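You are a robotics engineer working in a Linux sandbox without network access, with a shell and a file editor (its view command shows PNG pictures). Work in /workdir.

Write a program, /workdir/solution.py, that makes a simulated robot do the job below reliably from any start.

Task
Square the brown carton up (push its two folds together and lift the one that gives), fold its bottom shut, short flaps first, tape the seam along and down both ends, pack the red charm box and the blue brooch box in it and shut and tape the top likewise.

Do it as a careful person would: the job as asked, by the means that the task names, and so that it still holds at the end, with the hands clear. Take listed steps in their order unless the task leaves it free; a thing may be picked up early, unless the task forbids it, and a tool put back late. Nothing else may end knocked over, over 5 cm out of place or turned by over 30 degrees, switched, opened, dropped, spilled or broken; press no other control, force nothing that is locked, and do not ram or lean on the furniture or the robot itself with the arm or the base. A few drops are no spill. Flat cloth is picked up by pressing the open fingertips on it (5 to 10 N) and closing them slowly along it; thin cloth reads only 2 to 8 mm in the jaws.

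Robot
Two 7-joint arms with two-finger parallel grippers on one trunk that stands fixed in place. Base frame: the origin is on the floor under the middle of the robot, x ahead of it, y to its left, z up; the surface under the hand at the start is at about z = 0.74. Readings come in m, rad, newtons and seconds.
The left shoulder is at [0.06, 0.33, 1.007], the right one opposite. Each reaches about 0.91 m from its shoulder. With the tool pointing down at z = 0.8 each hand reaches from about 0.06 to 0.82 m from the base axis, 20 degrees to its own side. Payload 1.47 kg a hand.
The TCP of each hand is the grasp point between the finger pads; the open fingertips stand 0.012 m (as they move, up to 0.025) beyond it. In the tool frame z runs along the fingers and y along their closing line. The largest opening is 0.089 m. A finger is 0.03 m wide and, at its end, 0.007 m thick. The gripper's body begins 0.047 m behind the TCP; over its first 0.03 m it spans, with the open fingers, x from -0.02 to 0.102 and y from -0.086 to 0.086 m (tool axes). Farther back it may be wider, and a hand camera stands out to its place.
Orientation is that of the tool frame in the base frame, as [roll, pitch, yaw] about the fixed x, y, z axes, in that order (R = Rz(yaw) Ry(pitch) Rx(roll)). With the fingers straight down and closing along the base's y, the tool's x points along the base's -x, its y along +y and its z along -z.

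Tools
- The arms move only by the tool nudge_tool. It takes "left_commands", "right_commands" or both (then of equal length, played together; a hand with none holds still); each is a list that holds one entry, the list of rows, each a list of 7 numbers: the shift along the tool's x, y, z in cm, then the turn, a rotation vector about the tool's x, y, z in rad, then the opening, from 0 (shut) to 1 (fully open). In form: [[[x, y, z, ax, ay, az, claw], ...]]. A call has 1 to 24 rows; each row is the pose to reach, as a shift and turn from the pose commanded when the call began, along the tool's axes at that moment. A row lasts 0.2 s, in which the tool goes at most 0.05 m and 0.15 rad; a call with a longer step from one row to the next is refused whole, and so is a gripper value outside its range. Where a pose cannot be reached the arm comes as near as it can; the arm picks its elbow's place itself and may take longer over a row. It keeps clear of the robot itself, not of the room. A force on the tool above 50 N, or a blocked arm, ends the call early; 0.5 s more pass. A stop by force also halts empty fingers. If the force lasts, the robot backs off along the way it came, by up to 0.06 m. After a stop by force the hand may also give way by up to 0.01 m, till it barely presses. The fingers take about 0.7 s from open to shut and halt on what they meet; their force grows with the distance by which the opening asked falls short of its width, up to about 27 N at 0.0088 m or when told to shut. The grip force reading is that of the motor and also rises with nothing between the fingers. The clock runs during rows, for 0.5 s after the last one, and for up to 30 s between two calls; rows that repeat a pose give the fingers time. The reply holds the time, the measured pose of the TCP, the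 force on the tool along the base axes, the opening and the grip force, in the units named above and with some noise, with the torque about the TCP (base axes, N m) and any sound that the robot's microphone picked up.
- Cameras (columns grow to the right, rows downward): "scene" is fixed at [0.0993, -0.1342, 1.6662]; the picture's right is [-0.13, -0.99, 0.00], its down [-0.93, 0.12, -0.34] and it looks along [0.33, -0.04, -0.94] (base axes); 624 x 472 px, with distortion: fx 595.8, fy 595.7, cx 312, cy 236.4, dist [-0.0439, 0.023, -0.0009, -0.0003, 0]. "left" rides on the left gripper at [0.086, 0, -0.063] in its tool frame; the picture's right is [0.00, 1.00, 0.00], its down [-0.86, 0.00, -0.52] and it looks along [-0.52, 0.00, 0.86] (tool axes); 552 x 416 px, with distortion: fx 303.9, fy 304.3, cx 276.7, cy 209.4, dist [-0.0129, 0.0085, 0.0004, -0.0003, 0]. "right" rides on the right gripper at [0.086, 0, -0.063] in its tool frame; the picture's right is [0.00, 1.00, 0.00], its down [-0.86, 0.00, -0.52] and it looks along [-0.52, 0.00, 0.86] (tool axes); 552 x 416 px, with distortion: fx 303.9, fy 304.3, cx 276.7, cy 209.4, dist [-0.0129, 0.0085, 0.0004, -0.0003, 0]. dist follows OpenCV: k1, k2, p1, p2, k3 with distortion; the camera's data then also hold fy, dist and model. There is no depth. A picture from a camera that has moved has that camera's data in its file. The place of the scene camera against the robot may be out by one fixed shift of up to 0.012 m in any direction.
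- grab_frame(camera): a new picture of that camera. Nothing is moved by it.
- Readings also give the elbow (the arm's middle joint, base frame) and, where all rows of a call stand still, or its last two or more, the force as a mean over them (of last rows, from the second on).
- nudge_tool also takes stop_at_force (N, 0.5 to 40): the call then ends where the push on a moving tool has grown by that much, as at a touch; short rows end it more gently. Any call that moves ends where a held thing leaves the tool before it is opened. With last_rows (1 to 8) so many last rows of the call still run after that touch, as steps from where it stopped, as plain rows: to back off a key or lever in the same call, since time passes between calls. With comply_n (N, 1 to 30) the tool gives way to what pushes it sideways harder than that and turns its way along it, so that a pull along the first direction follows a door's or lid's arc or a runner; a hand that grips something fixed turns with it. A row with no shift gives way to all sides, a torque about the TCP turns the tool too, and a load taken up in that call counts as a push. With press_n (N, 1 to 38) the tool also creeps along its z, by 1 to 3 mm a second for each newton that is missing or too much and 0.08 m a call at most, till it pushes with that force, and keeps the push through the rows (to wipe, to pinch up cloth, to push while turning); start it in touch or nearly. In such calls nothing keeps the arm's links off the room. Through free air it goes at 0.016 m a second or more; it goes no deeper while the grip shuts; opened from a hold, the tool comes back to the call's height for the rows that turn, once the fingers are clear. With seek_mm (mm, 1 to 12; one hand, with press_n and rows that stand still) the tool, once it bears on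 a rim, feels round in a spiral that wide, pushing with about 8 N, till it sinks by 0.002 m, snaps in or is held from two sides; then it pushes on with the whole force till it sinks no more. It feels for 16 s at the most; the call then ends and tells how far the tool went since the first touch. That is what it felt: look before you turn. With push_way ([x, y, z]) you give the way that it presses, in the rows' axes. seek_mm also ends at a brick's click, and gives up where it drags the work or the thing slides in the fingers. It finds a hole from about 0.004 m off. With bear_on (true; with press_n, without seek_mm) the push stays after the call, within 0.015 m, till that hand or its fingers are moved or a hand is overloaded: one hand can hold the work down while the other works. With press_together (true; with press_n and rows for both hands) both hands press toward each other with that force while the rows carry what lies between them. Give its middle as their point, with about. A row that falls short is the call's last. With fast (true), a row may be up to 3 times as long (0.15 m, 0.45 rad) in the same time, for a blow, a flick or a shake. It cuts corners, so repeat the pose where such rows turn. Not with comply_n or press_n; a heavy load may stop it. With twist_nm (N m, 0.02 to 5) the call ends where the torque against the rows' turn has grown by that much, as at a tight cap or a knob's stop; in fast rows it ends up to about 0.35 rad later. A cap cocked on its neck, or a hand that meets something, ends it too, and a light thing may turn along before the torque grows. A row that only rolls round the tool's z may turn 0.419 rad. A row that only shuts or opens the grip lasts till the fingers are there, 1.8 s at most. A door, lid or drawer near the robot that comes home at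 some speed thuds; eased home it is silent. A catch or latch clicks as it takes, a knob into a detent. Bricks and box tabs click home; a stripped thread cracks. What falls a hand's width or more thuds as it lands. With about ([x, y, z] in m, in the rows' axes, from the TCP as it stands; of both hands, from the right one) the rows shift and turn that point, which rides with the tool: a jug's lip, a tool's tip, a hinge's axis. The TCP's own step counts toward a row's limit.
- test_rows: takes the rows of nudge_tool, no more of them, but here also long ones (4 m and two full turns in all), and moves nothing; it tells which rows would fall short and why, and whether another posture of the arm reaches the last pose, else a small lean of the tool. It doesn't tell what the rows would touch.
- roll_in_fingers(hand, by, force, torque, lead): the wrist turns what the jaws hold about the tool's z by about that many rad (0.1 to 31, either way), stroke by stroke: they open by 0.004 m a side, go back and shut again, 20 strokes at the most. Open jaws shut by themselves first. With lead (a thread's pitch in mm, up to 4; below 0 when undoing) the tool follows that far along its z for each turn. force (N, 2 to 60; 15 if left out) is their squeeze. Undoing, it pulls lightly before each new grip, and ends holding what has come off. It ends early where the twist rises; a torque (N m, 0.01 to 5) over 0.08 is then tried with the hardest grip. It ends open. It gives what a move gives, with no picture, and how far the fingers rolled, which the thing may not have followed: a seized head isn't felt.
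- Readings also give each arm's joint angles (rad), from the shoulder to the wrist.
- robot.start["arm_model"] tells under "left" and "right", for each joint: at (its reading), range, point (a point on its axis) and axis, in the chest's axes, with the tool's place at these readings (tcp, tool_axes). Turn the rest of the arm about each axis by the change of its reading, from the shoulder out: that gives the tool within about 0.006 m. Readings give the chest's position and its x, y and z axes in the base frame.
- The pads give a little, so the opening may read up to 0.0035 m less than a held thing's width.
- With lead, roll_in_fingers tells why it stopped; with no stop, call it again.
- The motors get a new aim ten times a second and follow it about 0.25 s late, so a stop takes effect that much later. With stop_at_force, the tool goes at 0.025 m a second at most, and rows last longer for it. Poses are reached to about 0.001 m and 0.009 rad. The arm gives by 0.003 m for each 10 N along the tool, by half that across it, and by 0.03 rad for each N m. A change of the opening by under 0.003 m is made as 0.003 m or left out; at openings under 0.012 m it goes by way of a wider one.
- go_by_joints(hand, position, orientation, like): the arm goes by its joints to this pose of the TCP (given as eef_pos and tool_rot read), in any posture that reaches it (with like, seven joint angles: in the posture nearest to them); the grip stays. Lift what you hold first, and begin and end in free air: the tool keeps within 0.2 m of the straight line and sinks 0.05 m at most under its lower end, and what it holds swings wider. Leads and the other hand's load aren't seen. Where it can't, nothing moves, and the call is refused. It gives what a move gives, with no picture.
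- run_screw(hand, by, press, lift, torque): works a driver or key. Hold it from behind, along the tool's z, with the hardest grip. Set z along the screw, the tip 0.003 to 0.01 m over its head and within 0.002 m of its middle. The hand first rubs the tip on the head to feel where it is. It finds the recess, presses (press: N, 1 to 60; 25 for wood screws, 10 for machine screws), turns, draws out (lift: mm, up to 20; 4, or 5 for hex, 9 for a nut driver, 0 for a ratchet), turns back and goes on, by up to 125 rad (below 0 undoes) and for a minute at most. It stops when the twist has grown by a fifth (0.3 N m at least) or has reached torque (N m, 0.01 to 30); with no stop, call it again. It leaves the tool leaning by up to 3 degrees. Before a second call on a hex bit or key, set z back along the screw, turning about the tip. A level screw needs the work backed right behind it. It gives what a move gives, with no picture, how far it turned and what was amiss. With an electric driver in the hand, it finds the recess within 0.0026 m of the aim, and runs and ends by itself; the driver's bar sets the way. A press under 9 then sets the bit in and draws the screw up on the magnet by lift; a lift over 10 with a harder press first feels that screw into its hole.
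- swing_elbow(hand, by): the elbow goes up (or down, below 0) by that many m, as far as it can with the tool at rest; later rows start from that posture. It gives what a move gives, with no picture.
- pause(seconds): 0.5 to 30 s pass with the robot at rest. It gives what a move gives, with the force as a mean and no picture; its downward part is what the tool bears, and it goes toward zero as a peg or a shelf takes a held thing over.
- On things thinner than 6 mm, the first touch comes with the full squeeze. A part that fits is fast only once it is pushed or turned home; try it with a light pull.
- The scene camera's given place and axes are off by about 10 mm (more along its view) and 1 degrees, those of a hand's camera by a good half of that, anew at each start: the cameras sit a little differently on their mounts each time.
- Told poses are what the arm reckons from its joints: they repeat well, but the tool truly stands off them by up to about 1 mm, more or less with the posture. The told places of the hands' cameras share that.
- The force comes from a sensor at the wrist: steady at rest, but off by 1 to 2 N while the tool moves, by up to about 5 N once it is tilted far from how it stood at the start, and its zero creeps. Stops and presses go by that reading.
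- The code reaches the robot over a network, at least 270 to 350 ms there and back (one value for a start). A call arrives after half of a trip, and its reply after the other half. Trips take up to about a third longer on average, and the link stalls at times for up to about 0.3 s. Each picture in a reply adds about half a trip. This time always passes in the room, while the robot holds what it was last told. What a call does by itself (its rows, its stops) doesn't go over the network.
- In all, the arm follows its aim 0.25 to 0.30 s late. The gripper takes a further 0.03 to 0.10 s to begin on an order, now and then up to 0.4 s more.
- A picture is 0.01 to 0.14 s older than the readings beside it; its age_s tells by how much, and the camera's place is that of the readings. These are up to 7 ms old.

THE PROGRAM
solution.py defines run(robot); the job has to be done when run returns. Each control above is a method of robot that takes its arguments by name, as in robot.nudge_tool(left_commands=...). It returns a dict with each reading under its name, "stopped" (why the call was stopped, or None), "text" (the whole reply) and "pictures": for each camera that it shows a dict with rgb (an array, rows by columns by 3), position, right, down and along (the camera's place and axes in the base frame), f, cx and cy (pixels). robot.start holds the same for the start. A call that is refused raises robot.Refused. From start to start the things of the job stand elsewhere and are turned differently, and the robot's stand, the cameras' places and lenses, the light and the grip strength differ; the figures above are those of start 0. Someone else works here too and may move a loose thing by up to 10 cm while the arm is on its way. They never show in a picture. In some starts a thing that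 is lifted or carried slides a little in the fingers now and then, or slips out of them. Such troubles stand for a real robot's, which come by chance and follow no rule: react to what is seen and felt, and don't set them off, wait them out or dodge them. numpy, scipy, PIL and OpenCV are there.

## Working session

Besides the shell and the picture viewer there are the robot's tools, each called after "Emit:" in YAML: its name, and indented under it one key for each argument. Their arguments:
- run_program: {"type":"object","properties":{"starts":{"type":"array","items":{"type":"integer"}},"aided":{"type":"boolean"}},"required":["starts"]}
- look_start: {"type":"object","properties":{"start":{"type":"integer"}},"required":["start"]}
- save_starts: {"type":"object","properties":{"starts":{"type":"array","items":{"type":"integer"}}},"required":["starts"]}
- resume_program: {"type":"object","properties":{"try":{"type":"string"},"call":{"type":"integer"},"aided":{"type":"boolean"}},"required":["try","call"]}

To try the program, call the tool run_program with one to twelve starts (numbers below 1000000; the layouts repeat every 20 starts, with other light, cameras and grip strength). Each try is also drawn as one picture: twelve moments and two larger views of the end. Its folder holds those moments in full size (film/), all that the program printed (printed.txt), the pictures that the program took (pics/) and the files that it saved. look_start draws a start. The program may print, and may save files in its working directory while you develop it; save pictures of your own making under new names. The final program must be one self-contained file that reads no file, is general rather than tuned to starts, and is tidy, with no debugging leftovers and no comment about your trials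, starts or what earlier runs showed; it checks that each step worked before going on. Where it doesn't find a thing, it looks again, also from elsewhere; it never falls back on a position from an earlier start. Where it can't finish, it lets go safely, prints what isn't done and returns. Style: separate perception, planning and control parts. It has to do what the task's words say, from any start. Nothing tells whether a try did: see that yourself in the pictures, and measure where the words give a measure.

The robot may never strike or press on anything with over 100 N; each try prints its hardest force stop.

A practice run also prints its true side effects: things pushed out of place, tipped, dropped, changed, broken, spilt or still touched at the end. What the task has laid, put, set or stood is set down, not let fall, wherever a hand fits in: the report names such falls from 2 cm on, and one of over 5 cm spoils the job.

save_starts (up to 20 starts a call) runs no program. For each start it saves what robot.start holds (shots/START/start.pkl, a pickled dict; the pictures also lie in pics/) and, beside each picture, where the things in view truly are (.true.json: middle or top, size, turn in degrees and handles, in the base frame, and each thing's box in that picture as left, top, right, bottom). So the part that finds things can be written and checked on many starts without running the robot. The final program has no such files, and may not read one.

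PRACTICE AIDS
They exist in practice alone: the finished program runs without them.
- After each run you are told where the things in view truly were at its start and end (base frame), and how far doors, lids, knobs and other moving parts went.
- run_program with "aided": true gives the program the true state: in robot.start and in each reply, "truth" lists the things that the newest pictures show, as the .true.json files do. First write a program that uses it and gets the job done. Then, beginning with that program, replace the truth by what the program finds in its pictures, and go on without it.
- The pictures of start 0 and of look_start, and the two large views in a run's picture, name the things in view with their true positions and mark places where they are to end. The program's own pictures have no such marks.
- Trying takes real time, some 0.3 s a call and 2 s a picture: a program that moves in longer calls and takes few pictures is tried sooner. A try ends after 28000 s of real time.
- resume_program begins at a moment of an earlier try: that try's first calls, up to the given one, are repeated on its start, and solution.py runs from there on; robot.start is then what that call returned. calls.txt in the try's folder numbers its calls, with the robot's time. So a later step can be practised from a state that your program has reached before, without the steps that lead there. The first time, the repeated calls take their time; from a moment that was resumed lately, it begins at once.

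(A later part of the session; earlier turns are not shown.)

View /workdir/runs/086_start103/film.png

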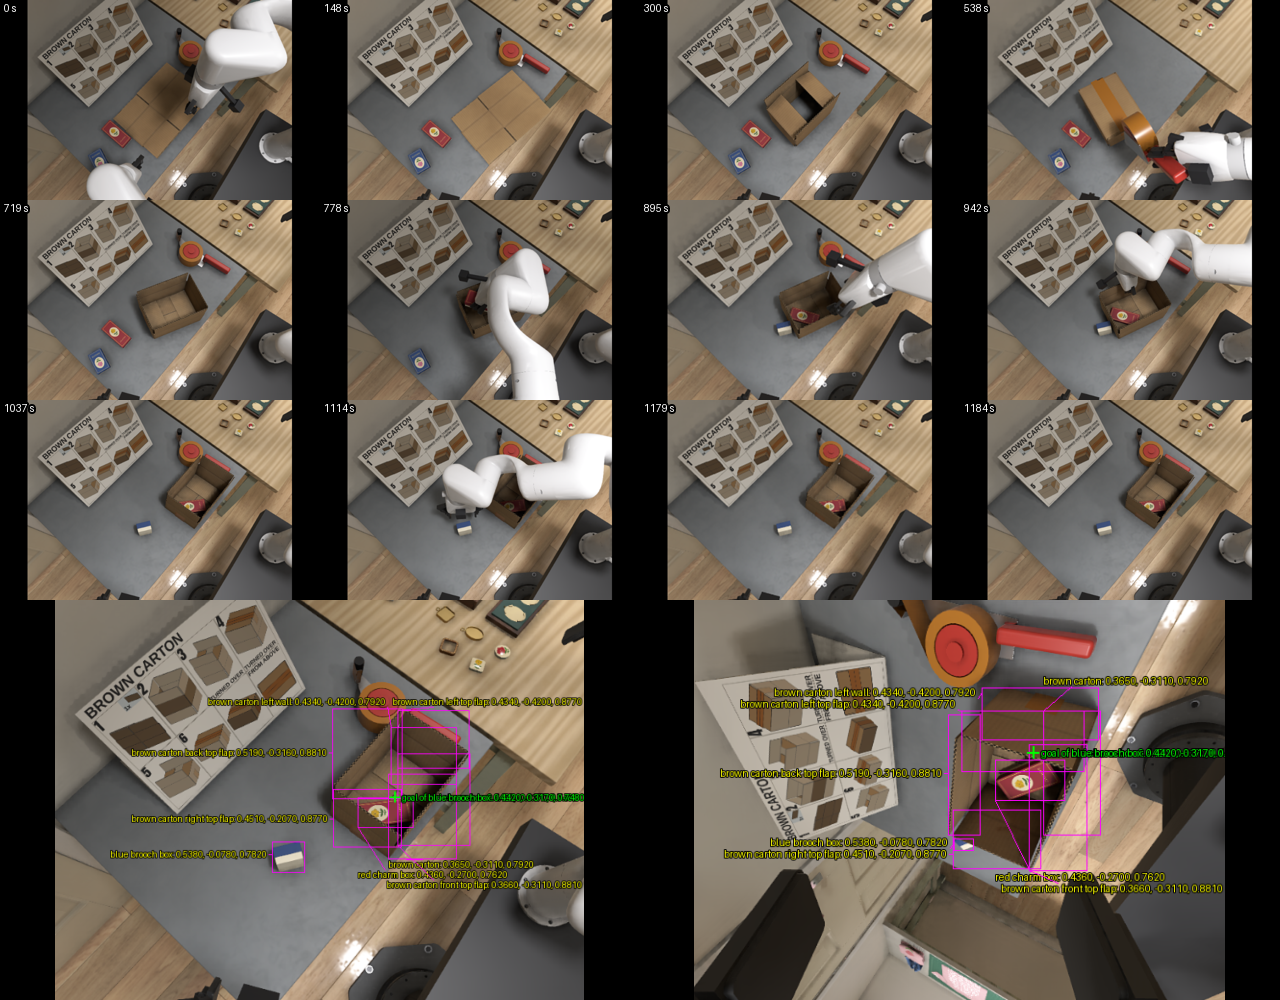

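```bash
cd /workdir && cat src/25_things.py
```

```text
# ======================================================================================
# Models of the things
# ======================================================================================

TABLE = 0.74
BOARD = 0.0035
HALF_LENGTH, HALF_WIDTH = 0.105, 0.075
LONG_HINGE, SHORT_HINGE, FLAP = 0.0504, 0.0464, 0.0766
BOTTOM, TOP = -1, 1
FLAT_SKEW = 2.0
ROLLER, ROLL_CENTRE, ROLL_RADIUS, GUN_HALF_WIDTH = 0.012, vec(-0.105, 0.058, 0.0), 0.055, 0.029
HANDLE_LOW, HANDLE_HIGH = vec(-0.295, 0.022, -0.016), vec(-0.168, 0.044, 0.016)
BOX_SIZES = {"red": vec(0.120, 0.052, 0.030), "blue": vec(0.085, 0.055, 0.034)}
LEAFLET_SIZE = vec(0.195, 0.42, 0.265)
TABLE_DEPTH = 0.62


class Solid(NamedTuple):
    """A convex body of one colour; one with none only hides the others."""
    vertices: np.ndarray
    colour: str = ""


class Mark(NamedTuple):
    """Level points about a thing's middle that show a colour or, with a negative weight, do not."""
    colour: str
    z: float
    points: np.ndarray
    weight: float


def rectangle(half_x, half_y, count=6):
    t = np.linspace(-1, 1, count, endpoint=False)
    side = np.c_[t, np.ones(count)]
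    return np.r_[side, -side, side[:, ::-1] * (1, -1), side[:, ::-1] * (-1, 1)] * (half_x, half_y)


def circle(centre, radius, count=24):
    angles = np.arange(count) * 360 / count
    return centre + radius * np.c_[cos(angles), sin(angles), np.zeros(count)]


@dataclass(frozen=True)
class Thing:
    """Something that lies on the table."""
    pose: Pose

    @property
    def yaw(self):
        return bearing(self.pose.R[:, 0])

    def moved(self, dx, dy, by):
        return replace(self, pose=Pose(self.pose.p + vec(dx, dy, 0), turn(UP, by) @ self.pose.R))

    def placed(self, spot, yaw):
        return self.moved(*(spot[:2] - self.pose.p[:2]), yaw - self.yaw)

    def varied(self, x):
        """The thing with the changes that a fit may make; doubts() gives their likely sizes."""
        return self.moved(*x[:3])

    def doubts(self):
        return vec(0.02, 0.02, 8.0)

    def upsets(self):
        """The other ways in which it may have come to rest after a fall or a knock."""
        return []

    def distance(self, other):
        """How far apart two places of the thing are, with a turn counted at an arm of 0.15 m."""
        return norm(self.pose.p[:2] - other.pose.p[:2]) + 0.15 * np.radians(abs(wrap(self.yaw - other.yaw)))


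@dataclass(frozen=True)
class Box(Thing):
    """x runs along its length. Only its deep lid has the colour; upper_side is 1 with that up, -1 down, else 0."""
    colour: str = "red"
    upper_side: int = 1

    @classmethod
    def lying(cls, colour, upper_side=1):
        box = cls(Pose(UP * TABLE, np.eye(3)), colour, upper_side)
        return replace(box, pose=box.pose.shifted(UP * box.half[2]))

    @property
    def name(self):
        return self.colour + " box"

    @property
    def half(self):
        return BOX_SIZES[self.colour][[0, 1, 2] if self.upper_side else [0, 2, 1]] / 2

    def upsets(self):
        return [Box.lying(self.colour, side).placed(self.pose.p, self.yaw) for side in (1, -1, 0)]

    def blocks(self):
        return [Block(self.pose.p, self.pose.R, self.half)]

    def lid(self):
        less = 0.4 * self.half * (UP if self.upper_side else Y)
        return Block(self.pose.points(less * self.upper_side), self.pose.R, self.half - less)

    def solids(self):
        base = [Solid(block.corners()) for block in self.blocks() if self.upper_side < 0]
        return [Solid(self.lid().corners(), self.colour), *base]

    def marks(self):
        (_, _, z), _, half = self.lid()
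        z, inset, weight = (z, 0.0, 2.0) if self.upper_side < 0 else (z + half[2], 0.006, 1.0)
        return [Mark(self.colour, z, rectangle(*half[:2] - inset), weight),
                Mark(self.colour, z, rectangle(*half[:2] + 0.012), -0.5)]


@dataclass(frozen=True)
class Gun(Thing):
    """The origin is the middle of the roller; x points to the nose, y to the roll, z along the roller."""
    name = "tape gun"
    PLATE = ((0.006, -0.005), (0.006, 0.006), (-0.076, 0.074), (-0.18, 0.07), (-0.18, 0.012))
    SPHERES = np.array([(-0.008, 0.006, 0, 0.030), (-0.045, 0.022, 0, 0.034)]
                       + [(*centre, 0.036) for centre in circle(ROLL_CENTRE, 0.027, 6)]
                       + [(x, 0.033, 0, 0.021) for x in (-0.185, -0.22, -0.255, -0.285)])

    @classmethod
    def lying(cls):
        return cls(Pose(vec(0, 0, TABLE + GUN_HALF_WIDTH), np.eye(3)))

    @property
    def upper_side(self):
        """Which end of the roller is up, or 0 while it stands."""
        return int(np.round(self.pose.R[2, 2]))

    def lies_like(self, other):
        return self.upper_side == other.upper_side and self.distance(other) < 0.04

    def upsets(self):
        """On either side, on its roller and on its roll."""
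        rests = ((0, 0, GUN_HALF_WIDTH), (180, 0, 0.025), (90, -6.6, ROLLER), (-90, -21, 0.147))
        return [Gun(Pose(at_height(self.pose.p, TABLE + z), turn(UP, self.yaw) @ turn(Y, pitch) @ turn(X, roll)))
                for roll, pitch, z in rests]

    def skin(self):
        return np.concatenate([block.corners() for block in self.blocks()])

    def rolled(self, by):
        """A gun that lies on a side, turned about its length round the edge that stays on the table."""
        R = turn(heading(self.yaw), by)
        pivot = at_height(min(self.skin(), key=lambda corner: R[2] @ corner), TABLE)
        return Gun(Pose(pivot + R @ (self.pose.p - pivot), R @ self.pose.R))

    def blocks(self):
        z = GUN_HALF_WIDTH
        roll = [Block(self.pose.points(ROLL_CENTRE), self.pose.R @ turn(UP, a), vec(0.053, 0.022, z))
                for a in (0, 45, 90, 135)]
        return roll + [Block.between((-0.295, 0.021, -z), (-0.16, 0.046, 0.017), self.pose),
                       Block.between((-0.07, -0.012, -z), (0.012, 0.04, z), self.pose)]

    def solids(self):
        def disc(radius, low, high):
            return self.pose.points(np.concatenate([circle(ROLL_CENTRE + UP * z, radius) for z in (low, high)]))

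        plate = self.pose.points(np.c_[self.PLATE, np.full(len(self.PLATE), -GUN_HALF_WIDTH)])
        side = Solid(plate) if self.pose.R[2, 2] < -0.7 else Solid(disc(0.037, 0.024, 0.025), "red")
        return [Solid(disc(ROLL_RADIUS, -0.024, 0.024), "orange"), side,
                Solid(Block.between(HANDLE_LOW, HANDLE_HIGH, self.pose).corners(), "red")]

    def marks(self):
        def mark(colour, local, above, weight):
            points = local @ self.pose.R.T @ turn(UP, self.yaw)
            return Mark(colour, self.pose.p[2] + points[:, 2].mean() + above, points[:, :2], weight)

        handle = mark("red", np.linspace((-0.285, 0.033, 0), (-0.185, 0.033, 0), 12), 0.012, 0.4)
        if not self.upper_side:
            return [handle, mark("orange", ROLL_CENTRE + rectangle(0.03, 0.014) @ (X, UP), 0.045, 0.6)]
        return [handle, mark("orange", circle(ROLL_CENTRE, 0.046), 0.024, 0.4),
                mark("red", circle(ROLL_CENTRE, 0.028), 0.024, 0.2)]


@dataclass(frozen=True)
class Carton(Thing):
    """x runs along the seam and z toward the top flaps; the origin is the middle of the tube.

    skew is the angle between its walls. flaps holds, for the bottom and for the top, how far the
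    short flaps at -x and +x and the long flaps at -y and +y are folded in; taped holds the ends that are sealed.
    """
    skew: float = 90.0
    flaps: dict = field(default_factory=lambda: {BOTTOM: np.zeros(4), TOP: np.zeros(4)})
    taped: tuple = ()
    name = "carton"

    @classmethod
    def flat(cls):
        return cls(Pose(np.zeros(3), frame(vec(0, 1, 0), vec(1, 0, 0))), FLAT_SKEW).settled()

    @property
    def upper_end(self):
        """Which end is up, or 0 while it lies on a wall."""
        return int(np.round(self.pose.R[2, 2]))

    @property
    def yaw(self):
        axes = self.pose.R
        return bearing(axes[:, 0] if abs(axes[2, 0]) < 0.7 else axes[:, 1])

    @property
    def short_flaps(self):
        return self.flaps[self.upper_end][:2]

    @property
    def long_flaps(self):
        return self.flaps[self.upper_end][2:]

    @property
    def floor_height(self):
        return self.pose.p[2] - SHORT_HINGE

    @property
    def lid_height(self):
        return self.pose.p[2] + LONG_HINGE + BOARD

    def panels(self):
        """Corners of the four walls and the eight flaps."""
        along, across = vec(1, 0, 0), vec(cos(self.skew), -sin(self.skew), 0)
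        panels = []
        for index, (middle, edge, hinge) in enumerate(((-along * HALF_LENGTH, across * HALF_WIDTH, SHORT_HINGE),
                                                       (along * HALF_LENGTH, -across * HALF_WIDTH, SHORT_HINGE),
                                                       (across * HALF_WIDTH, along * HALF_LENGTH, LONG_HINGE),
                                                       (-across * HALF_WIDTH, -along * HALF_LENGTH, LONG_HINGE))):
            out = unit(np.cross(edge, UP))
            panels.append(middle + out * BOARD / 2 + CUBE @ np.array([edge, out * BOARD / 2, UP * hinge]))
            for end, angles in self.flaps.items():
                tipward = end * UP * cos(angles[index]) - out * sin(angles[index])
                face = end * UP * sin(angles[index]) + out * cos(angles[index])
                halves = np.array([edge - unit(edge) * 0.002, face * BOARD / 2, tipward * FLAP / 2])
                panels.append(middle + end * UP * hinge + halves[1] + halves[2] + CUBE @ halves)
        return self.pose.points(np.array(panels))

    def skin(self):
        """Points all over its panels."""
        a, b = np.meshgrid(np.linspace(0, 1, 6), np.linspace(0, 1, 3))
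        corners = self.panels()[:, None, :, :]
        first = corners[..., 0, :]
        return (first + a.reshape(-1, 1) * (corners[..., 4, :] - first)
                + b.reshape(-1, 1) * (corners[..., 1, :] - first)).reshape(-1, 3)

    def settled(self):
        """The same, resting on the table with the face that is lowest."""
        normals = np.array([Y, UP, vec(sin(self.skew), cos(self.skew), 0)]) @ self.pose.R.T
        upward = max([*normals, *-normals], key=lambda normal: normal[2])
        level = replace(self, pose=Pose(self.pose.p, swing_onto(upward, UP) @ self.pose.R))
        return replace(level, pose=level.pose.shifted(UP * (TABLE - level.panels()[..., 2].min())))

    def opened(self, skew):
        """The same at another skew, with the wall that it lies on where it is."""
        by = self.pose.R[:, 0] * HALF_WIDTH * (cos(skew) - cos(self.skew))
        return replace(self, skew=skew, pose=self.pose.shifted(by)).settled()

    def folded(self, short=None, long=None):
        """The same with the upper end's short or long flaps at an angle."""
        angles = self.flaps[self.upper_end].copy()
        for which, angle in ((slice(0, 2), short), (slice(2, 4), long)):
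            if angle is not None:
                angles[which] = angle
        return replace(self, flaps={**self.flaps, self.upper_end: angles})

    def sealed(self):
        return replace(self.folded(90, 90), taped=(*self.taped, self.upper_end))

    def tipped(self, axis, by):
        """The same, turned about a level axis, with its lowest point on the table."""
        turned = replace(self, pose=Pose(self.pose.p, turn(axis, by) @ self.pose.R))
        return replace(turned, pose=turned.pose.shifted(UP * (TABLE - turned.panels()[..., 2].min())))

    def upsets(self):
        return [self.tipped(axis, by).settled() for axis in self.pose.R.T[:2] for by in (90, -90) if self.upper_end]

    def bounds(self, origin):
        """Its least and greatest coordinates in a frame."""
        corners = origin.inverse().points(self.panels().reshape(-1, 3))
        return corners.min(0), corners.max(0)

    def blocks(self):
        return [Block.between(*self.bounds(self.pose), self.pose)]

    def solids(self):
        return [Solid(corners, "tan") for corners in self.panels()]

    def marks(self):
        low, high = self.bounds(Pose(at_height(self.pose.p, 0), turn(UP, self.yaw)))
        middle, half = (low + high)[:2] / 2, (high - low)[:2] / 2
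        top = high[2]
        if self.upper_end:
            top = self.lid_height if self.long_flaps.min() > 30 else top - 0.005
        return [Mark("tan", top, middle + rectangle(*half - 0.008)[np.abs(rectangle(1, 1)[:, 1]) > 0.6], 0.6),
                Mark("tan", TABLE + 0.007, middle + rectangle(*half - 0.008), 0.4),
                Mark("tan", top, middle + rectangle(*half + 0.012), -0.6)]

    def varied(self, x):
        carton = replace(self.moved(*x[:3]), skew=self.skew + x[3])
        if self.upper_end:
            return replace(carton, flaps={**self.flaps, self.upper_end: self.flaps[self.upper_end] + x[4:]})
        return carton.settled()

    def doubts(self):
        flaps = []
        if self.upper_end:
            covered = self.long_flaps.max() > 30
            flaps = np.repeat((0.01 if covered else 4.0, 0.01 if self.upper_end in self.taped else 4.0), 2)
        return np.r_[super().doubts(), 0.01 if self.skew < 5 else 1.0 if self.taped else 4.0, flaps]


class Table(NamedTuple):
    """x runs from the near edge away from the robot, y from the right edge to the left."""
    pose: Pose
    width: float

    def inset(self, points):
        """How far inside the top's outline points are."""
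        x, y, _ = np.moveaxis(self.pose.inverse().points(points), -1, 0)
        return np.minimum.reduce([x, TABLE_DEPTH - x, y, self.width - y])


ROBOT_STAND = [Block.between((-0.3, -0.6, 0.0), (0.17, 0.6, TABLE)),
               Block.between((-0.3, -0.12, 0.0), (-0.04, 0.12, 2.0))]
UNSEEN_ROOM = ROBOT_STAND + [Block.between((0.2, -1.2, 0.0), (1.3, 1.2, 0.86)),
                             Block.between((0.57, -1.2, 0.0), (1.3, 1.2, 1.03))]


class World:
    """The table, what stands around it, and by name the things that lie on it."""

    def __init__(self, table, leaflet):
        self.table, self.things = table, {}
        wall = (TABLE_DEPTH, -2, 0), (2, 2, 3)
        next_table = (-0.15, -2, 0), (1, -0.09, TABLE + 0.06)
        next_leaflet = (0.36, -2, 0), (1, -0.13, TABLE + 0.3)
        around = [Block.between(*span, table.pose) for span in (wall, next_table, next_leaflet)]
        self.fixtures = ROBOT_STAND + leaflet + around

    def having(self, thing):
        """The same world with a thing at another place."""
        world = copy(self)
        world.things = {**self.things, thing.name: thing}
        return world

    @property
    def middle(self):
        """The middle of the free part of the table."""
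        return self.table.pose.points(vec(0.2, self.table.width / 2, TABLE))

    @property
    def boxes(self):
        return [thing for thing in self.things.values() if isinstance(thing, Box)]

    def blocks(self, *but):
        things = [thing for name, thing in self.things.items() if name not in but]
        return self.fixtures + [block for thing in things for block in thing.blocks()]

    def corners(self, *but):
        return np.concatenate([block.corners() for block in self.blocks(*but)])

    def room(self, points, *but):
        """How far clouds of points are from the nearest obstacle."""
        return np.minimum.reduce([block.distance(points).min(-1) for block in self.blocks(*but)])

    def room_around(self, thing):
        """How far a thing is from everything else."""
        corners = self.corners(thing.name)
        return min(self.room(thing.skin(), thing.name), *(block.distance(corners).min() for block in thing.blocks()))
```

```bash
cd /workdir && cat src/80_job.py
```

```text
# ======================================================================================
# The job
# ======================================================================================

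ATTEMPTS = 5


class Held(NamedTuple):
    """A thing as it lay, the pose on it at which the tool took it, and the opening that frees it."""
    thing: Thing
    grasp: Pose
    open_grip: float


class Bench:
    """Keeps track of where things are, and brings the hands to them."""

    def __init__(self, robot):
        self.hands = Hands(robot)
        self.planner = Planner(self.hands.arms)
        self.eyes, self.mover, self.worker = Eyes(self.hands), Mover(self.hands, self.planner), Worker(self.hands)
        self.world, self.rounds = None, 0
        self.views, self.rivals, self.held, self.lost, self.homes = [], [], {}, {}, {}

    @property
    def carton(self):
        return self.world.things["carton"]

    @property
    def tactics(self):
        return Tactics(self.planner, self.world)

    def adopt(self, world):
        self.world, self.mover.blocks, self.mover.middle = world, world.blocks, world.middle

    def expect(self, carton, *rivals):
        """Note the state that the carton should be in, and others that it may be in instead."""
        self.world.things["carton"], self.rivals = carton, list(rivals)

    def in_hand(self, side):
        thing, grasp, _ = self.held[side]
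        return replace(thing, pose=self.hands.pose(side).carry(grasp.inverse()))

    def look(self, *cameras):
        hiding = [block for side in self.held for block in self.in_hand(side).blocks()]
        return [view.without(hiding) for view in self.eyes.look(*cameras)]

    def tour(self):
        """Bring the free hands' cameras to one viewpoint after another, a little elsewhere each time round."""
        shift = 0.05 * heading(110 * self.rounds) * bool(self.rounds)
        self.rounds += 1
        self.mover.stand_by()
        for side in [side for side in SIDES if side not in self.held]:
            out = self.hands.arms[side].mirror
            y = out * 0.25 - 0.1
            for eye, target, rolls in (((0.33, y, 1.2), (0.62, -0.12, TABLE), (150, 180, 210)),
                                       ((0.38, y - out * 0.22, 1.22), (0.62, out * 0.1 - 0.1, TABLE), (90, -90)),
                                       ((0.36, y - out * 0.05, 1.19), (0.7, -0.12, 0.8), (0,)),
                                       ((0.42, y, 1.28), (0.48, y - out * 0.06, TABLE), (0,))):
                if self.mover.point_camera(side, eye + shift, vec(*target), rolls):
                    yield side
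            self.mover.stand_by(side)
        yield from ("scene", *SIDES)

    def survey(self):
        """Look at the table from many places, which also tells how the cameras sit."""
        self.views = [self.hands.picture(camera) for camera in self.tour()]
        self.eyes.calibrate(self.views)
        self.adopt(first_world(self.views))

    def update(self, sought=()):
        """Take over what the latest views show; returns the names of the things that they do."""
        seen = set()
        for name, thing in {**self.world.things, **self.lost}.items():
            guesses = [thing, *self.rivals] if name == "carton" else [thing]
            sighting = follow_up(self.views, self.world, guesses, name in sought or name in self.lost)
            if believed(sighting):
                self.world.things[name] = sighting.thing
                self.lost.pop(name, None)
                seen.add(name)
        return seen

    def review(self, *wanted):
        """Stand back and see where everything is; look from other places for the carton and what else is wanted."""
        self.mover.stand_by()
        self.views = self.look()
        missing = {"carton", *wanted} - self.update()
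        if missing:
            self.views = [view for camera in self.tour() for view in self.look(camera)]
            missing -= self.update(missing)
        if missing:
            raise Setback(f"the {missing.pop()} was not found")
        self.rivals = []

    def locate(self, name):
        if name in self.lost:
            self.review(name)
        return self.world.things[name]

    def approach(self, name, planning):
        """Bring the hands over a thing that is still where it was seen; returns the plan and its paths."""
        plan, confirmed = None, False
        for _ in range(ATTEMPTS):
            thing = self.locate(name)
            plan = plan if confirmed else planning(thing)
            if not plan:
                raise Cramped(f"the hands have no room at the {name}")
            self.mover.begin(plan, thing)
            views = unhidden(self.look("scene", *plan.tracks), self.world, thing)
            sighting = refine(views, thing)
            clear = believed(sighting) or confirmed and sighting.support > 0.6 * enough_support(thing)
            if clear and sighting.thing.distance(thing) < (0.02 if confirmed else 0.01):
                thing = self.world.things[name] = refine(views + unhidden(self.views, self.world, thing), thing).thing
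                paths = plan.paths(thing)
                self.worker.play(paths, "hover")
                return plan, paths
            self.review(name)
            confirmed = self.world.things[name].distance(thing) < 0.005
        raise Setback(f"the {name} does not keep still")

    def close_in(self, name, planning):
        """Go on till the hands all but touch the thing, and take a last look."""
        plan, paths = self.approach(name, planning)
        self.worker.approach(paths, "near")
        if has_moved(self.look("scene", *paths), self.world, self.world.things[name]):
            self.worker.approach(paths, "hover")
            raise Setback(f"the {name} has moved")
        return plan, paths

    def work_on_carton(self, planning, action, outcomes=None):
        """Do something to the carton and see what has become of it; outcomes gives its likely states."""
        plan, paths = self.close_in("carton", planning)
        self.expect(*(outcomes(self.carton) if outcomes else [plan.goal]), self.carton)
        action(paths)
        self.review()

    def pick_up(self, name, planning, grasp, width, load):
        paths = self.close_in(name, planning)[1]
        (side, path), = paths.items()
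        self.worker.grasp(paths, width)
        self.hands.load[side], self.mover.cares[side] = load, carrying_cares(grasp, self.world.table)
        self.held[side] = Held(self.world.things.pop(name), grasp, path["near"][0].grip)
        self.homes.setdefault(name, self.held[side].thing)
        self.worker.play(paths, "lift", step=0.012)

    def present_grasp(self, side):
        """The tool's pose on the thing that it holds, which may have slid in the fingers."""
        if not self.hands.holds(side):
            raise Setback("the hand lost what it held")
        thing, grasp, _ = self.held[side]
        sighting = refine_held(self.eyes.look(side), self.in_hand(side), grasp.p)
        if sighting.support < 0.3 or thing.upper_side < 1:
            return grasp
        return sighting.thing.pose.inverse().carry(self.hands.pose(side)).gripping(grasp.grip)

    def sound_grasp(self, side, leeway):
        """The present grasp; what has slid too far is put down, to be taken anew."""
        grasp, held, palm = self.present_grasp(side), self.held[side], vec(0, 0, -0.1)
        if norm(grasp.points(palm) - held.grasp.points(palm)) > leeway:
            self.mover.stand_by(other(side))
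            self.put_down(side, held.thing)
            raise Setback(f"the {held.thing.name} had slid in the fingers")
        return grasp

    def put_down(self, side, there):
        _, grasp, open_grip = self.held[side]
        plan = self.tactics.put_back(there, side, grasp, open_grip)
        if not plan:
            raise Setback(f"the place for the {there.name} is out of reach")
        self.mover.begin(plan, there)
        self.worker.set_down({side: putting_back(there, self.present_grasp(side), open_grip)})
        self.let_go(side)
        self.world.things[there.name] = there
        self.review(there.name)

    def let_go(self, side):
        self.hands.load[side], self.mover.cares[side] = NO_LOAD, ()
        return self.held.pop(side).thing

    def recover(self):
        """After a setback, get clear and see how things stand."""
        for side in [side for side in self.held if not self.hands.holds(side)]:
            thing = self.let_go(side)
            self.lost[thing.name] = thing
        if self.world:
            self.worker.withdraw(self.carton)
            self.review()


class Job(Bench):
    """Each step looks, plans, acts and checks; after a Setback it can be run again."""

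    def __init__(self, robot):
        super().__init__(robot)
        self.berth_way, self.packed, self.rips = None, set(), Counter()
        self.troubles = Setback, robot.Refused

    def square(self):
        for limit in (EASY, HARD, HARD):
            if self.carton.skew < 45 and worst([self.tactics.square(self.carton)]) > limit:
                self.work_on_carton(self.tactics.drag_to_square, self.worker.drag)
        if self.carton.skew < SQUARE_ENOUGH:
            self.work_on_carton(self.tactics.square, self.worker.square,
                                lambda carton: [carton.opened(skew) for skew in (84, 70, 50, 30)])
        if self.carton.skew < SQUARE_ENOUGH:
            raise Setback("the carton is not square")

    def turn_up(self, end):
        def need(carton):
            return [self.tactics.fold_short(carton) if end == BOTTOM else self.tactics.carry(carton, carton, 0.02)]

        for _ in range(6):
            if self.carton.upper_end == end:
                return
            self.work_on_carton(lambda carton: self.tactics.tip_toward(carton, end, need), self.worker.tip)
        raise Setback("the carton did not turn over")

    def make_room(self, need):
        """Carry the carton to where what comes next is easy, unless it is so already."""
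        lift = 0.005 if self.packed else 0.02
        action = self.worker.tip if self.carton.long_flaps.max() > LONG_FOLDED else self.worker.carry
        for limit in (EASY, HARD):
            if worst(need(self.carton)) > limit:
                self.work_on_carton(lambda carton: self.tactics.carry_for(carton, need, lift), action)

    def fold_short(self, end):
        self.turn_up(end)
        for deepest in SHORT_FOLD + vec(0, 10):
            if self.carton.short_flaps.min() < SHORT_FOLDED:
                if not self.tactics.fold_short(self.carton):
                    self.make_room(lambda carton: [self.tactics.fold_short(carton)])
                self.work_on_carton(partial(self.tactics.fold_short, deepest=deepest), self.worker.fold_short,
                                    lambda carton: [carton.folded(angle) for angle in (SHORT_REST, SHORT_REST / 2)])
        if self.carton.short_flaps.min() < SHORT_FOLDED:
            raise Setback("the short flaps did not stay down")

    def fold_long(self, end):
        self.fold_short(end)
        if self.carton.long_flaps.max() < LONG_FOLDED:
            self.make_room(self.tactics.for_taping)
        if self.carton.long_flaps.min() < LONG_FOLDED:
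            self.work_on_carton(self.tactics.fold_long, self.worker.fold_long, lambda carton: [
                carton.folded(90, angles) for angles in (LONG_REST, (LONG_REST, 0), (0, LONG_REST))])
        if self.carton.long_flaps.min() < LONG_FOLDED:
            raise Setback("the long flaps did not fold")

    def right_gun(self):
        plan, paths = self.close_in(Gun.name, lambda gun: self.tactics.right_gun(gun, self.homes.get(Gun.name, gun)))
        self.lost[Gun.name] = self.world.things[Gun.name] = plan.goal
        self.worker.carry(paths)

    def take_gun(self):
        if self.held:
            return
        for _ in range(3):
            if not self.tactics.take_gun(self.locate(Gun.name)):
                self.right_gun()
        self.pick_up(Gun.name, self.tactics.take_gun, GUN_GRASP, HANDLE_HIGH[1] - HANDLE_LOW[1], gun_load(GUN_GRASP))

    def tape(self, end):
        if self.carton.upper_end != end or not self.tactics.tape(self.carton):
            self.put_gun_back()
            self.fold_long(end)
            self.make_room(self.tactics.for_taping)
        self.take_gun()
        plans = self.tactics.tape(self.carton)
        if not plans:
            raise Setback("the seam is out of the gun's reach")
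        rolling, shut, steady = plans
        self.mover.begin(rolling, self.carton)
        self.mover.begin(shut, self.carton)
        views = self.look("scene", "left")
        sighting = refine(views, self.carton)
        if sighting.support < 0.4 or sighting.thing.distance(self.carton) > 0.015:
            raise Setback("the carton has moved")
        self.expect(refine(views + self.views, self.carton).thing)
        grasp, (direction,) = self.sound_grasp("right", 0.025), rolling.tracks["right"].choice
        taper = Taper(self.worker, taping(self.carton, grasp, direction), direction, self.rips)
        self.expect(self.carton.folded(90, 90), self.carton.folded(90, LONG_REST))
        with self.worker.holding(shut.paths(self.carton)):
            taper.start()
        self.mover.stand_by("left")
        taper.cross()
        self.mover.begin(steady, self.carton)
        with self.worker.holding(steady.paths(self.carton)):
            taper.finish()
        self.review()
        if self.carton.long_flaps.min() < SHUT or self.tape_is_missing():
            raise Setback("the tape does not cover the seam and both ends")
        self.expect(self.carton.sealed())
        self.rips.clear()

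    def tape_is_missing(self):
        """An end that the pictures leave in doubt is looked at from close by; out of reach, the sound has to tell."""
        carton = self.carton
        for end in BOTH_WAYS:
            wall = level_frame(carton, carton.lid_height - 0.03, end).carry(Pose(X * HALF_LENGTH, np.eye(3)))
            eyes = [wall.points(vec(x, y, z)) for x, z in ((0.17, 0.22), (0.11, 0.2), (0.12, 0.27))
                    for y in (0, 0.1, -0.1)]
            if not all(tape_shown(self.views, carton, end)):
                if any(self.mover.point_camera("left", eye, wall.p) for eye in eyes):
                    self.views += self.look("left")
        self.mover.stand_by()
        shown = {end: tape_shown(self.views, carton, end) for end in (0, *BOTH_WAYS)}
        return (any(False in stretches for stretches in shown.values())
                or any(None in shown[end] and self.rips[end] < len(shown[end]) for end in BOTH_WAYS))

    def put_gun_back(self):
        home = self.homes.get(Gun.name)
        if home and (self.held or not self.locate(Gun.name).lies_like(home)):
            self.take_gun()
            self.put_down("right", home)
            if not self.locate(Gun.name).lies_like(home):
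                raise Setback("the tape gun is not in its place")
        self.homes.pop(Gun.name, None)

    def take_box(self, box):
        if not self.held:
            box = self.locate(box.name)
            self.pick_up(box.name, self.tactics.take_box, box_grasp(box), 2 * box.half[1], box_load(box))
        return next(iter(self.held))

    def make_way(self):
        """Put down what is held, or else put the box that is most in the way further off."""
        for side, held in self.held.items():
            return self.put_down(side, held.thing)
        for box in sorted(self.world.boxes, key=lambda box: box.blocks()[0].distance(self.world.middle)):
            take = self.tactics.take_box(box)
            there = take and self.tactics.out_of_the_way(box, *take.tracks)
            if there:
                return self.put_down(self.take_box(box), there)

    def for_packing(self, carton):
        return self.tactics.for_packing(carton, [self.berth_way] if self.packed else BERTH_WAYS)

    def prepare_packing(self):
        self.make_room(self.for_packing)
        plans = self.for_packing(self.carton)
        if worst(plans) == np.inf:
            raise Cramped("the carton cannot be packed where it stands")
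        self.berth_way, = (track.choice for track in plans[0].tracks.values())

    def is_inside(self, box):
        """Look into the carton for a box, from right above it if it does not show at once."""
        if shows_inside(self.views, self.carton, box):
            return True
        for side in SIDES:
            if self.mover.point_camera(side, at_height(self.carton.pose.p, TABLE + 0.4), self.carton.pose.p):
                return shows_inside(self.look(side), self.carton, box)
        return False

    def pack(self, colour):
        box = Box.lying(colour)
        if box.name not in self.lost or not self.is_inside(box):
            if not self.held:
                self.locate(box.name)
                if worst(self.tactics.for_packing(self.carton, [self.berth_way])) > HARD:
                    self.prepare_packing()
            side = self.take_box(box)
            box = self.held[side].thing
            self.approach("carton", lambda carton: self.tactics.pack(carton, box, side, self.berth_way))
            grasp = self.sound_grasp(side, 0.011)
            self.worker.set_down({side: packing(self.carton, box, grasp, *self.berth_way)})
            lay = self.let_go(side)
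            self.review()
            if box.upper_side >= 0 and not self.is_inside(box):
                self.lost[box.name] = lay
                raise Setback(f"the {box.name} is not in the carton")
        self.lost.pop(box.name, None)
        self.packed.add(box.name)
        self.mover.stand_by()

    def steps(self):
        def closing(name, end):
            return [(f"fold the {name}'s short flaps", partial(self.fold_short, end)),
                    (f"fold the {name}'s long flaps", partial(self.fold_long, end)),
                    ("take the tape gun", self.take_gun),
                    (f"tape the {name}", partial(self.tape, end)),
                    ("put the tape gun back", self.put_gun_back)]

        return [("find the things", self.survey),
                ("square the carton up", self.square),
                ("turn its bottom up", partial(self.turn_up, BOTTOM)),
                *closing("bottom", BOTTOM),
                ("turn its top up", partial(self.turn_up, TOP)),
                ("set it ready for packing", self.prepare_packing),
                ("pack the red box", partial(self.pack, "red")),
                ("pack the blue box", partial(self.pack, "blue")),
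                *closing("top", TOP)]

    def attempt(self, name, step):
        """Try a step till it works; tells whether it did."""
        trouble = None
        for _ in range(ATTEMPTS):
            try:
                if trouble:
                    self.recover()
                if isinstance(trouble, Cramped):
                    self.make_way()
                step()
                return True
            except self.troubles as setback:
                trouble = setback
                print(f"Could not {name} yet: {setback}")
        return False

    def give_up(self):
        """Get clear, and put down what is held: where it lay, or else right below the hand."""
        with suppress(*self.troubles):
            self.recover()
        for side, held in list(self.held.items()):
            with suppress(*self.troubles):
                self.put_down(side, held.thing)
        for side, held in self.held.items():
            with suppress(*self.troubles):
                self.worker.set_down_here(side, held.open_grip)

    def do(self):
        steps = self.steps()
        while steps and self.attempt(*steps[0]):
            del steps[0]
        if steps:
            self.give_up()
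            print("Not done:", "; ".join(name for name, _ in steps))
```

```bash
cd /workdir && cat src/55_skills.py
```

```text
# ======================================================================================
# Planning: skills
#
# A skill gives one hand's path as named stages, each a list of poses; the first pose hovers clear
# of the work. In skills for two hands, role is 1 or -1 and tells which side of the carton is whose.
# ======================================================================================

HOVER = 0.10
OVERFOLD = 136
GUN_GRASP = Pose(vec(-0.205, 0.033, 0.0), frame(leaning(X, 45), X))


def located(origin, **stages):
    return {name: [origin.carry(pose) for pose in poses] for name, poses in stages.items()}


def level_frame(thing, z, role=1):
    return Pose(at_height(thing.pose.p, z), turn(UP, thing.yaw + (role < 0) * 180))


def glide(start, goal, t):
    """A level frame part of the way between two things' places; it turns by the shorter way."""
    return Pose(at_height(start.pose.p * (1 - t) + goal.pose.p * t, TABLE),
                turn(UP, start.yaw + t * wrap(goal.yaw - start.yaw)))


def dragging(start, goal, role, spot, lean, roll):
    """Press a fingertip on the carton, which is flat or yields till it is, and slide it."""
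    spot = role * vec(*spot, 0.0)
    touch = touching(spot + UP * 3 * BOARD, UP, frame(leaning(-unit(spot), lean), turn(UP, roll) @ spot))
    first, last = glide(start, goal, 0), glide(start, goal, 1)
    near, above = (touch.shifted(UP * (2 * HALF_WIDTH * sin(start.skew) + gap)) for gap in (0.007, HOVER - 0.005))
    return {**located(first, hover=[above], near=[near], touch=[touch]),
            "slide": [glide(start, goal, t).carry(touch) for t in np.linspace(0, 1, 7)[1:]],
            **located(last, leave=[above])}


def fold_stop(skew, press, camera):
    """A shut finger that backs the fold which stays on the table; it leans away, so as not to jam the upper layer."""
    lean = np.interp(skew, (55, 90), (8, 36))
    bulge = np.interp(skew, (30, 90), (0, BOARD))
    edge = vec(press - HALF_LENGTH - bulge, 0, 0.001 + 2 * FINGER_THICKNESS * sin(lean))
    return tip_at(edge - (X * cos(lean) + UP * sin(lean)) * FINGER_THICKNESS, frame(leaning(X, lean), Y * camera))


def fold_lifter(skew, press, camera, grip=0.5):
    """Half-open jaws that lift the other fold with one pad and come to sit astride it."""
    wall, span = X * cos(skew) + UP * sin(skew), grip * JAW_SPAN
    fold = vec(HALF_LENGTH, 0, BOARD) + 2 * HALF_WIDTH * wall
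    if skew >= 85:
        lean = (180 - skew) / 2
        pad = fold + BOARD * (UP + X * (1 + cos(skew)) / sin(skew)) - wall * (span * sin(lean) / sin(skew) + press)
    else:
        lean, depth = np.interp(skew, (10, 60, 85), (20, 40, 47)), np.interp(skew, (2, 10, 45, 75), (-4, 0, 15, 24))
        slope = max(skew, 90 - lean)
        pad = fold + BOARD * np.cross(Y, wall) - depth / 1000 * (X * cos(slope) + UP * sin(slope)) - X * press
    return tip_at(pad + (UP * sin(lean) - X * cos(lean)) * span / 2, frame(leaning(-X, lean), Y * camera), grip)


def squaring(carton, role, camera):
    """Push the folds together while one is lifted, then fold past square, for the card springs back.

    The backing finger has to make way for that, so the lifting hand first pins the carton to the table.
    Its jaws open a little further at each stage, or the robot would take the fold for a held thing.
    """
    def astride(grip, skews, presses):
        return [hand(skew, press, grip=grip) for skew, press in np.broadcast(skews, presses)]

    origin = level_frame(carton, TABLE).carry(Pose(-X * HALF_WIDTH * cos(carton.skew), np.eye(3)))
    hand = partial(fold_lifter if role > 0 else fold_stop, camera=camera)
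    steps = (((2, 0.004), (8, 0.012), (12, 0.016), (20, 0.011), (30, 0.004), (38, 0.003)),
             ((45, 0.002), (60, 0.001), (75, 0.001), (90, 0.0)))
    ready = hand(np.clip(carton.skew, 2, 80), -0.008)
    near = ready.shifted(-ready.R[:, 2] * np.interp(carton.skew, (2, 30), (0.02, 0.05)))
    pop, rise = ([hand(skew, press) for skew, press in part if skew > carton.skew - 3] for part in steps)
    if role > 0:
        skews = np.r_[92, 92, 94, np.linspace(100, OVERFOLD, 7)]
        pin = astride(0.54, (90, 92), (0.0, 0.011))
        overfold = astride(0.58, skews, np.interp(skews, (100, 125), (0.011, 0.003)))
        back = astride(0.62, np.linspace(OVERFOLD, 85, 6), 0.002)
        leave = [back[-1].shifted((X + UP) * d).gripping(0.66) for d in (0.008, 0.075)]
    else:
        clear = [rise[-1].shifted(by) for by in ((UP - X) * 0.03, vec(-0.13, 0, 0.17))]
        pin, overfold, back, leave = rise[-1:] * 2, rise[-1:] + clear + clear[-1:] * 7, clear[-1:] * 6, clear[-1:] * 2
    return located(origin, hover=[near.shifted(UP * 0.08)], near=[near], down=[ready], pop=pop or [ready], rise=rise,
                   pin=pin, overfold=overfold, back=back, leave=leave)


def quarter_turn(carton, axis, sense, spot, swing):
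    """The carton along a quarter turn about its own x or y, on the way to a spot and swung about the upright."""
    def at(t):
        tipped = carton.tipped(carton.pose.R[:, axis], 90 * sense * t)
        return tipped.moved(*(spot - tipped.pose.p)[:2] * t, swing * t)
    return [carton] + [at(t) for t in np.linspace(0, 1, 9)]


def tipping(course, axis, sense, role, cone, bias, grip=0.6):
    """Pinch opposite walls between the hands' fingertips, turn the carton just clear of the table and set it down."""
    start, end = course[0].pose, course[-1].pose
    pivot, half = start.R[:, axis], (HALF_LENGTH, HALF_WIDTH)[axis] + BOARD
    inward = -role * pivot
    R = frame(inward * cos(cone) - turn(pivot, bias - 45 * sense) @ UP * sin(cone), -inward)
    touch = start.inverse().carry(touching(start.p - inward * half, -inward, R, grip))

    def hand(pose, press, lift=0.0):
        return pose.carry(touch.shifted(inward @ start.R * press)).shifted(UP * lift)

    return {"hover": [hand(start, -0.03, HOVER)], "near": [hand(start, -0.015)], "pinch": [hand(start, 0.004)],
            "turn": [hand(carton.pose, 0.004, 0.014) for carton in course[1:]], "down": [hand(end, 0.004)],
            "release": [hand(end, -0.02)], "leave": [hand(end, -0.05, HOVER + 0.03)]}


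def carrying(start, goal, lift, role, camera):
    """Take the carton by a standing long flap and move it."""
    flap_top = start.pose.p[2] - TABLE + LONG_HINGE + FLAP
    hold = tip_at(vec(0, role * (HALF_WIDTH + BOARD / 2), flap_top - 0.045), frame(-UP, X * camera))
    above, around = hold.shifted(UP * 0.085).gripping(0.5), hold.gripping(0.5)
    return {**located(glide(start, goal, 0), hover=[above], near=[around]),
            "carry": [glide(start, goal, t).carry(hold.shifted(UP * lift)) for t in np.linspace(0, 1, 7)],
            **located(glide(start, goal, 1), down=[hold], release=[around], leave=[above])}


def flap_push(hinge, angle, radius, lean):
    """The shut hand against a flap at an angle; the hinge's middle is given from the carton's."""
    outward = unit(at_height(hinge, 0))
    along, face = UP * cos(angle) - outward * sin(angle), UP * sin(angle) + outward * cos(angle)
    return touching(hinge + along * radius + face * BOARD, face, frame(leaning(-outward, lean), outward))


def short_folding(carton, deepest, role):
    """Push the short flaps in, further than they are to stay; the hands' pushes cancel, so the carton stays put."""
    def push(angle):
        return flap_push(vec(HALF_LENGTH, 0, SHORT_HINGE), angle, 0.058, 15)

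    return located(level_frame(carton, carton.pose.p[2], role), hover=[push(-22).shifted(UP * 0.07)], near=[push(-22)],
                   fold=[push(a) for a in np.linspace(-5, deepest, 11)],
                   back=[push(a) for a in np.linspace(117, 45, 5)], leave=[push(45).shifted(vec(0.06, 0, 0.09))])


def long_folding(carton, first, role, lean=37):
    """Fold the long flaps in, one after the other.

    Raised short flaps would jam them, so the second hand's open jaws hold those down till the first flap does.
    A push from the side would tip the carton over, so the fingers' ends bear down on the flap's edge.
    """
    hinge, R = vec(0, HALF_WIDTH, LONG_HINGE), frame(leaning(-Y, lean), Y)

    def push(angle):
        if angle > 90 - lean:
            return flap_push(hinge, angle, 0.056, lean)
        edge = hinge + turn(X, angle) @ vec(0, BOARD, FLAP)
        return tip_at(edge + R @ vec(np.interp(angle, (0, 50), (-0.002, 0.012)), 0, 0.004), R)

    ready, fold = push(0).shifted(-R[:, 2] * 0.015), [push(a) for a in np.linspace(0, 100, 9)]
    if role == first:
        stages = dict(hover=[ready.shifted(UP * 0.04)], near=[ready], hold=[ready], first=fold,
                      cross=fold[-1:] * 3, second=fold[-1:] * 9)
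    else:
        hold = tip_at(vec(0, 0.031, SHORT_HINGE + BOARD - 0.018), frame(-UP, Y), 1.0)
        stages = dict(hover=[hold.shifted(UP * 0.13)], near=[hold.shifted(UP * 0.06)], hold=[hold], first=[hold] * 9,
                      cross=[hold.shifted(UP * 0.13), ready.shifted(UP * 0.03), ready], second=fold)
    return located(level_frame(carton, carton.pose.p[2], role), **stages,
                   back=[flap_push(hinge, a, 0.056, lean) for a in np.linspace(83, 15, 5)],
                   leave=[flap_push(hinge, 15, 0.056, lean).shifted(vec(0, 0.04, 0.07))])


def shutting(carton, direction, camera, lean, twist):
    """Press both long flaps shut ahead of the tape gun, a finger on each."""
    R = frame(leaning(heading(twist), lean), heading(twist) * camera)
    spot = X * 0.065 + heading(twist) * FINGER_HALF_WIDTH * np.sign(lean)
    steps = ((0.055, 1.0), (0.04, 0.85), (0.03, 0.75), (0.02, 0.62), (0.01, 0.55), (0.003, 0.52), (-0.006, 0.52))
    press = [touching(spot + UP * z, UP, R, min(1.0, grip / cos(twist) + abs(twist) / 250)) for z, grip in steps]
    return located(level_frame(carton, carton.lid_height, direction), hover=[press[0].shifted(UP * 0.05)], press=press)


def steadying(carton, direction, camera, lean, toward):
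    """Press on the taped part of the lid, behind the tape gun, so that the carton does not slide."""
    touch = touching(X * -0.06, UP, frame(leaning(heading(toward), lean), heading(toward) * camera))
    return located(level_frame(carton, carton.lid_height, direction),
                   hover=[touch.shifted(UP * 0.07)], press=[touch.shifted(-UP * 0.003)])


def taping(carton, grasp, direction):
    """Roll the gun up one end, along the seam and down the other end, and tilt its blade through the tape."""
    def gun(along, height, tilt):
        nose = leaning(-X, tilt)
        return Pose(vec(along, 0, height), np.column_stack([nose, np.cross(Y, nose), Y])).carry(grasp)

    wall, lid, tails = HALF_LENGTH + BOARD + ROLLER, ROLLER - 0.005, (-0.014, -0.031, -0.05)
    return located(
        level_frame(carton, carton.lid_height, direction),
        hover=[gun(-wall - 0.03, 0.0, 5)],
        near=[gun(-wall - 0.012, tails[-1], 5)],
        climb=[gun(0.012 - wall, height, 5) for height in reversed(tails)],
        onto=[gun(0.007 - wall, 0.004, 5), gun(-0.104, lid + 0.003, 5)],
        start=[gun(-0.095, lid, 5), gun(-0.05, lid, 5)],
        along=[gun(0.0, lid, 15), gun(0.045, lid - 0.001, 32), gun(0.088, lid - 0.003, 50)],
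        corner=[gun(wall - 0.008, lid + 0.001, 50), gun(wall + 0.001, 0.002, 50), gun(wall + 0.005, -0.006, 50),
                gun(wall + 0.005, tails[0], 50)],
        down=[gun(wall - 0.008, height, 50) for height in tails],
        cut=[gun(wall - 0.007, tails[-1], 41), gun(wall - 0.004, tails[-1], 35)],
        leave=[gun(wall + 0.025, tails[-1] + 0.005, 35), gun(wall + 0.03, 0.06, 35)])


def gun_taking(gun):
    """Take the gun by its handle. Its nose would droop, but the tilted hand's palm props its tail."""
    around = GUN_GRASP.gripping(0.55)
    return located(gun.pose, hover=[around.shifted(vec(0.01, 0, 0.085))], near=[around],
                   lift=[GUN_GRASP.shifted(UP * 0.03), GUN_GRASP.shifted(vec(0.04, 0, 0.09))])


def righting_course(gun, goal):
    """A fallen gun on its way to a goal; one that lies the wrong way up is there tilted onto its roll."""
    lift = UP * 0.02 * (not gun.upper_side)
    across = [Gun(gun.pose.toward(goal.pose, t).shifted(lift)) for t in np.linspace(0, 1, 7)]
    return [gun, *across, *(map(goal.rolled, (20, 40, 58, 74)) if gun.upper_side < 0 else [goal])]


def righting(course, camera, lean):
    """Lead a gun by its handle, with its head on the table; carry one that stands by its roll, and nudge it over."""
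    gun = course[0]
    up = gun.pose.R[2]
    spot, grip = (GUN_GRASP.p - X * 0.022, 0.7) if gun.upper_side else (ROLL_CENTRE + up * 0.03, 1.0)
    grasp = Pose(spot, frame(X * sin(lean) - up * cos(lean), X * camera))
    first, *holds, last = (there.pose.carry(grasp) for there in course)
    around, free = first.gripping(grip), last.gripping(grip)
    if gun.upper_side:
        leave = [free._replace(R=hold.R) for hold in reversed(holds[6:])]
    else:
        arc = ((0.012, 0.0), (0.05, 0.024), (0.1, 0.024))
        leave = [free.shifted(UP * rise - course[-1].pose.R[:, 2] * by) for by, rise in arc]
    return dict(hover=[around.shifted(UP * 0.085)], near=[around], carry=[hold.shifted(UP * 0.003) for hold in holds],
                down=[last], release=[free], leave=[*leave, leave[-1].shifted(UP * 0.085)])


def putting_back(thing, grasp, open_grip):
    """Set a thing down where it is to lie, and let go of it."""
    free = grasp.gripping(open_grip)
    return located(thing.pose, hover=[grasp.shifted(vec(0.02, 0, 0.09))], near=[grasp.shifted(UP * 0.02)], down=[grasp],
                   release=[free], leave=[free.shifted(vec(0.01, 0, 0.085))])


class Berth(NamedTuple):
    """A box's place in the carton, and how the hand holds it so as to fit in there too."""
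    along: float
    across: float
    yaw: float
    roll: float
    pitch: float
    offset: float


BERTHS = {"red": Berth(0.036, -0.010, 39, -8, -24, 0.027), "blue": Berth(-0.047, 0.018, 33, 12, 7, -0.019)}


def box_grasp(box):
    berth, grip = BERTHS[box.colour], 2 * box.half[1] / JAW_SPAN
    R = turn(Y, berth.pitch) @ np.diag([1.0, -1.0, -1.0])
    return tip_at(vec(berth.offset, 0, box.half[2] - 0.014), R, grip).gripping(grip - 0.004 / JAW_SPAN)


def box_taking(box, end):
    hold = box_grasp(box)
    around = hold.gripping(1.0)
    return located(level_frame(box, box.pose.p[2], end), hover=[around.shifted(UP * 0.08)], near=[around],
                   lift=[hold.shifted(UP * 0.02), hold.shifted(UP * 0.09)])


def packing(carton, box, grasp, end, mirror):
    """Lower a box to its berth, or to the berth's mirror image, and let go of it."""
    berth = BERTHS[box.colour]
    R = turn(UP, berth.yaw * mirror) @ turn(X, berth.roll * mirror)
    hold = Pose(vec(berth.along, berth.across * mirror, np.abs(R[2]) @ box.half), R).carry(grasp)
    free = hold.gripping((2 * box.half[1] + 0.006) / JAW_SPAN)
    return located(level_frame(carton, carton.floor_height, end), hover=[hold.shifted(UP * 0.195)],
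                   near=[hold.shifted(UP * 0.016)], down=[hold], release=[free], leave=[free.shifted(UP * 0.195)])
```

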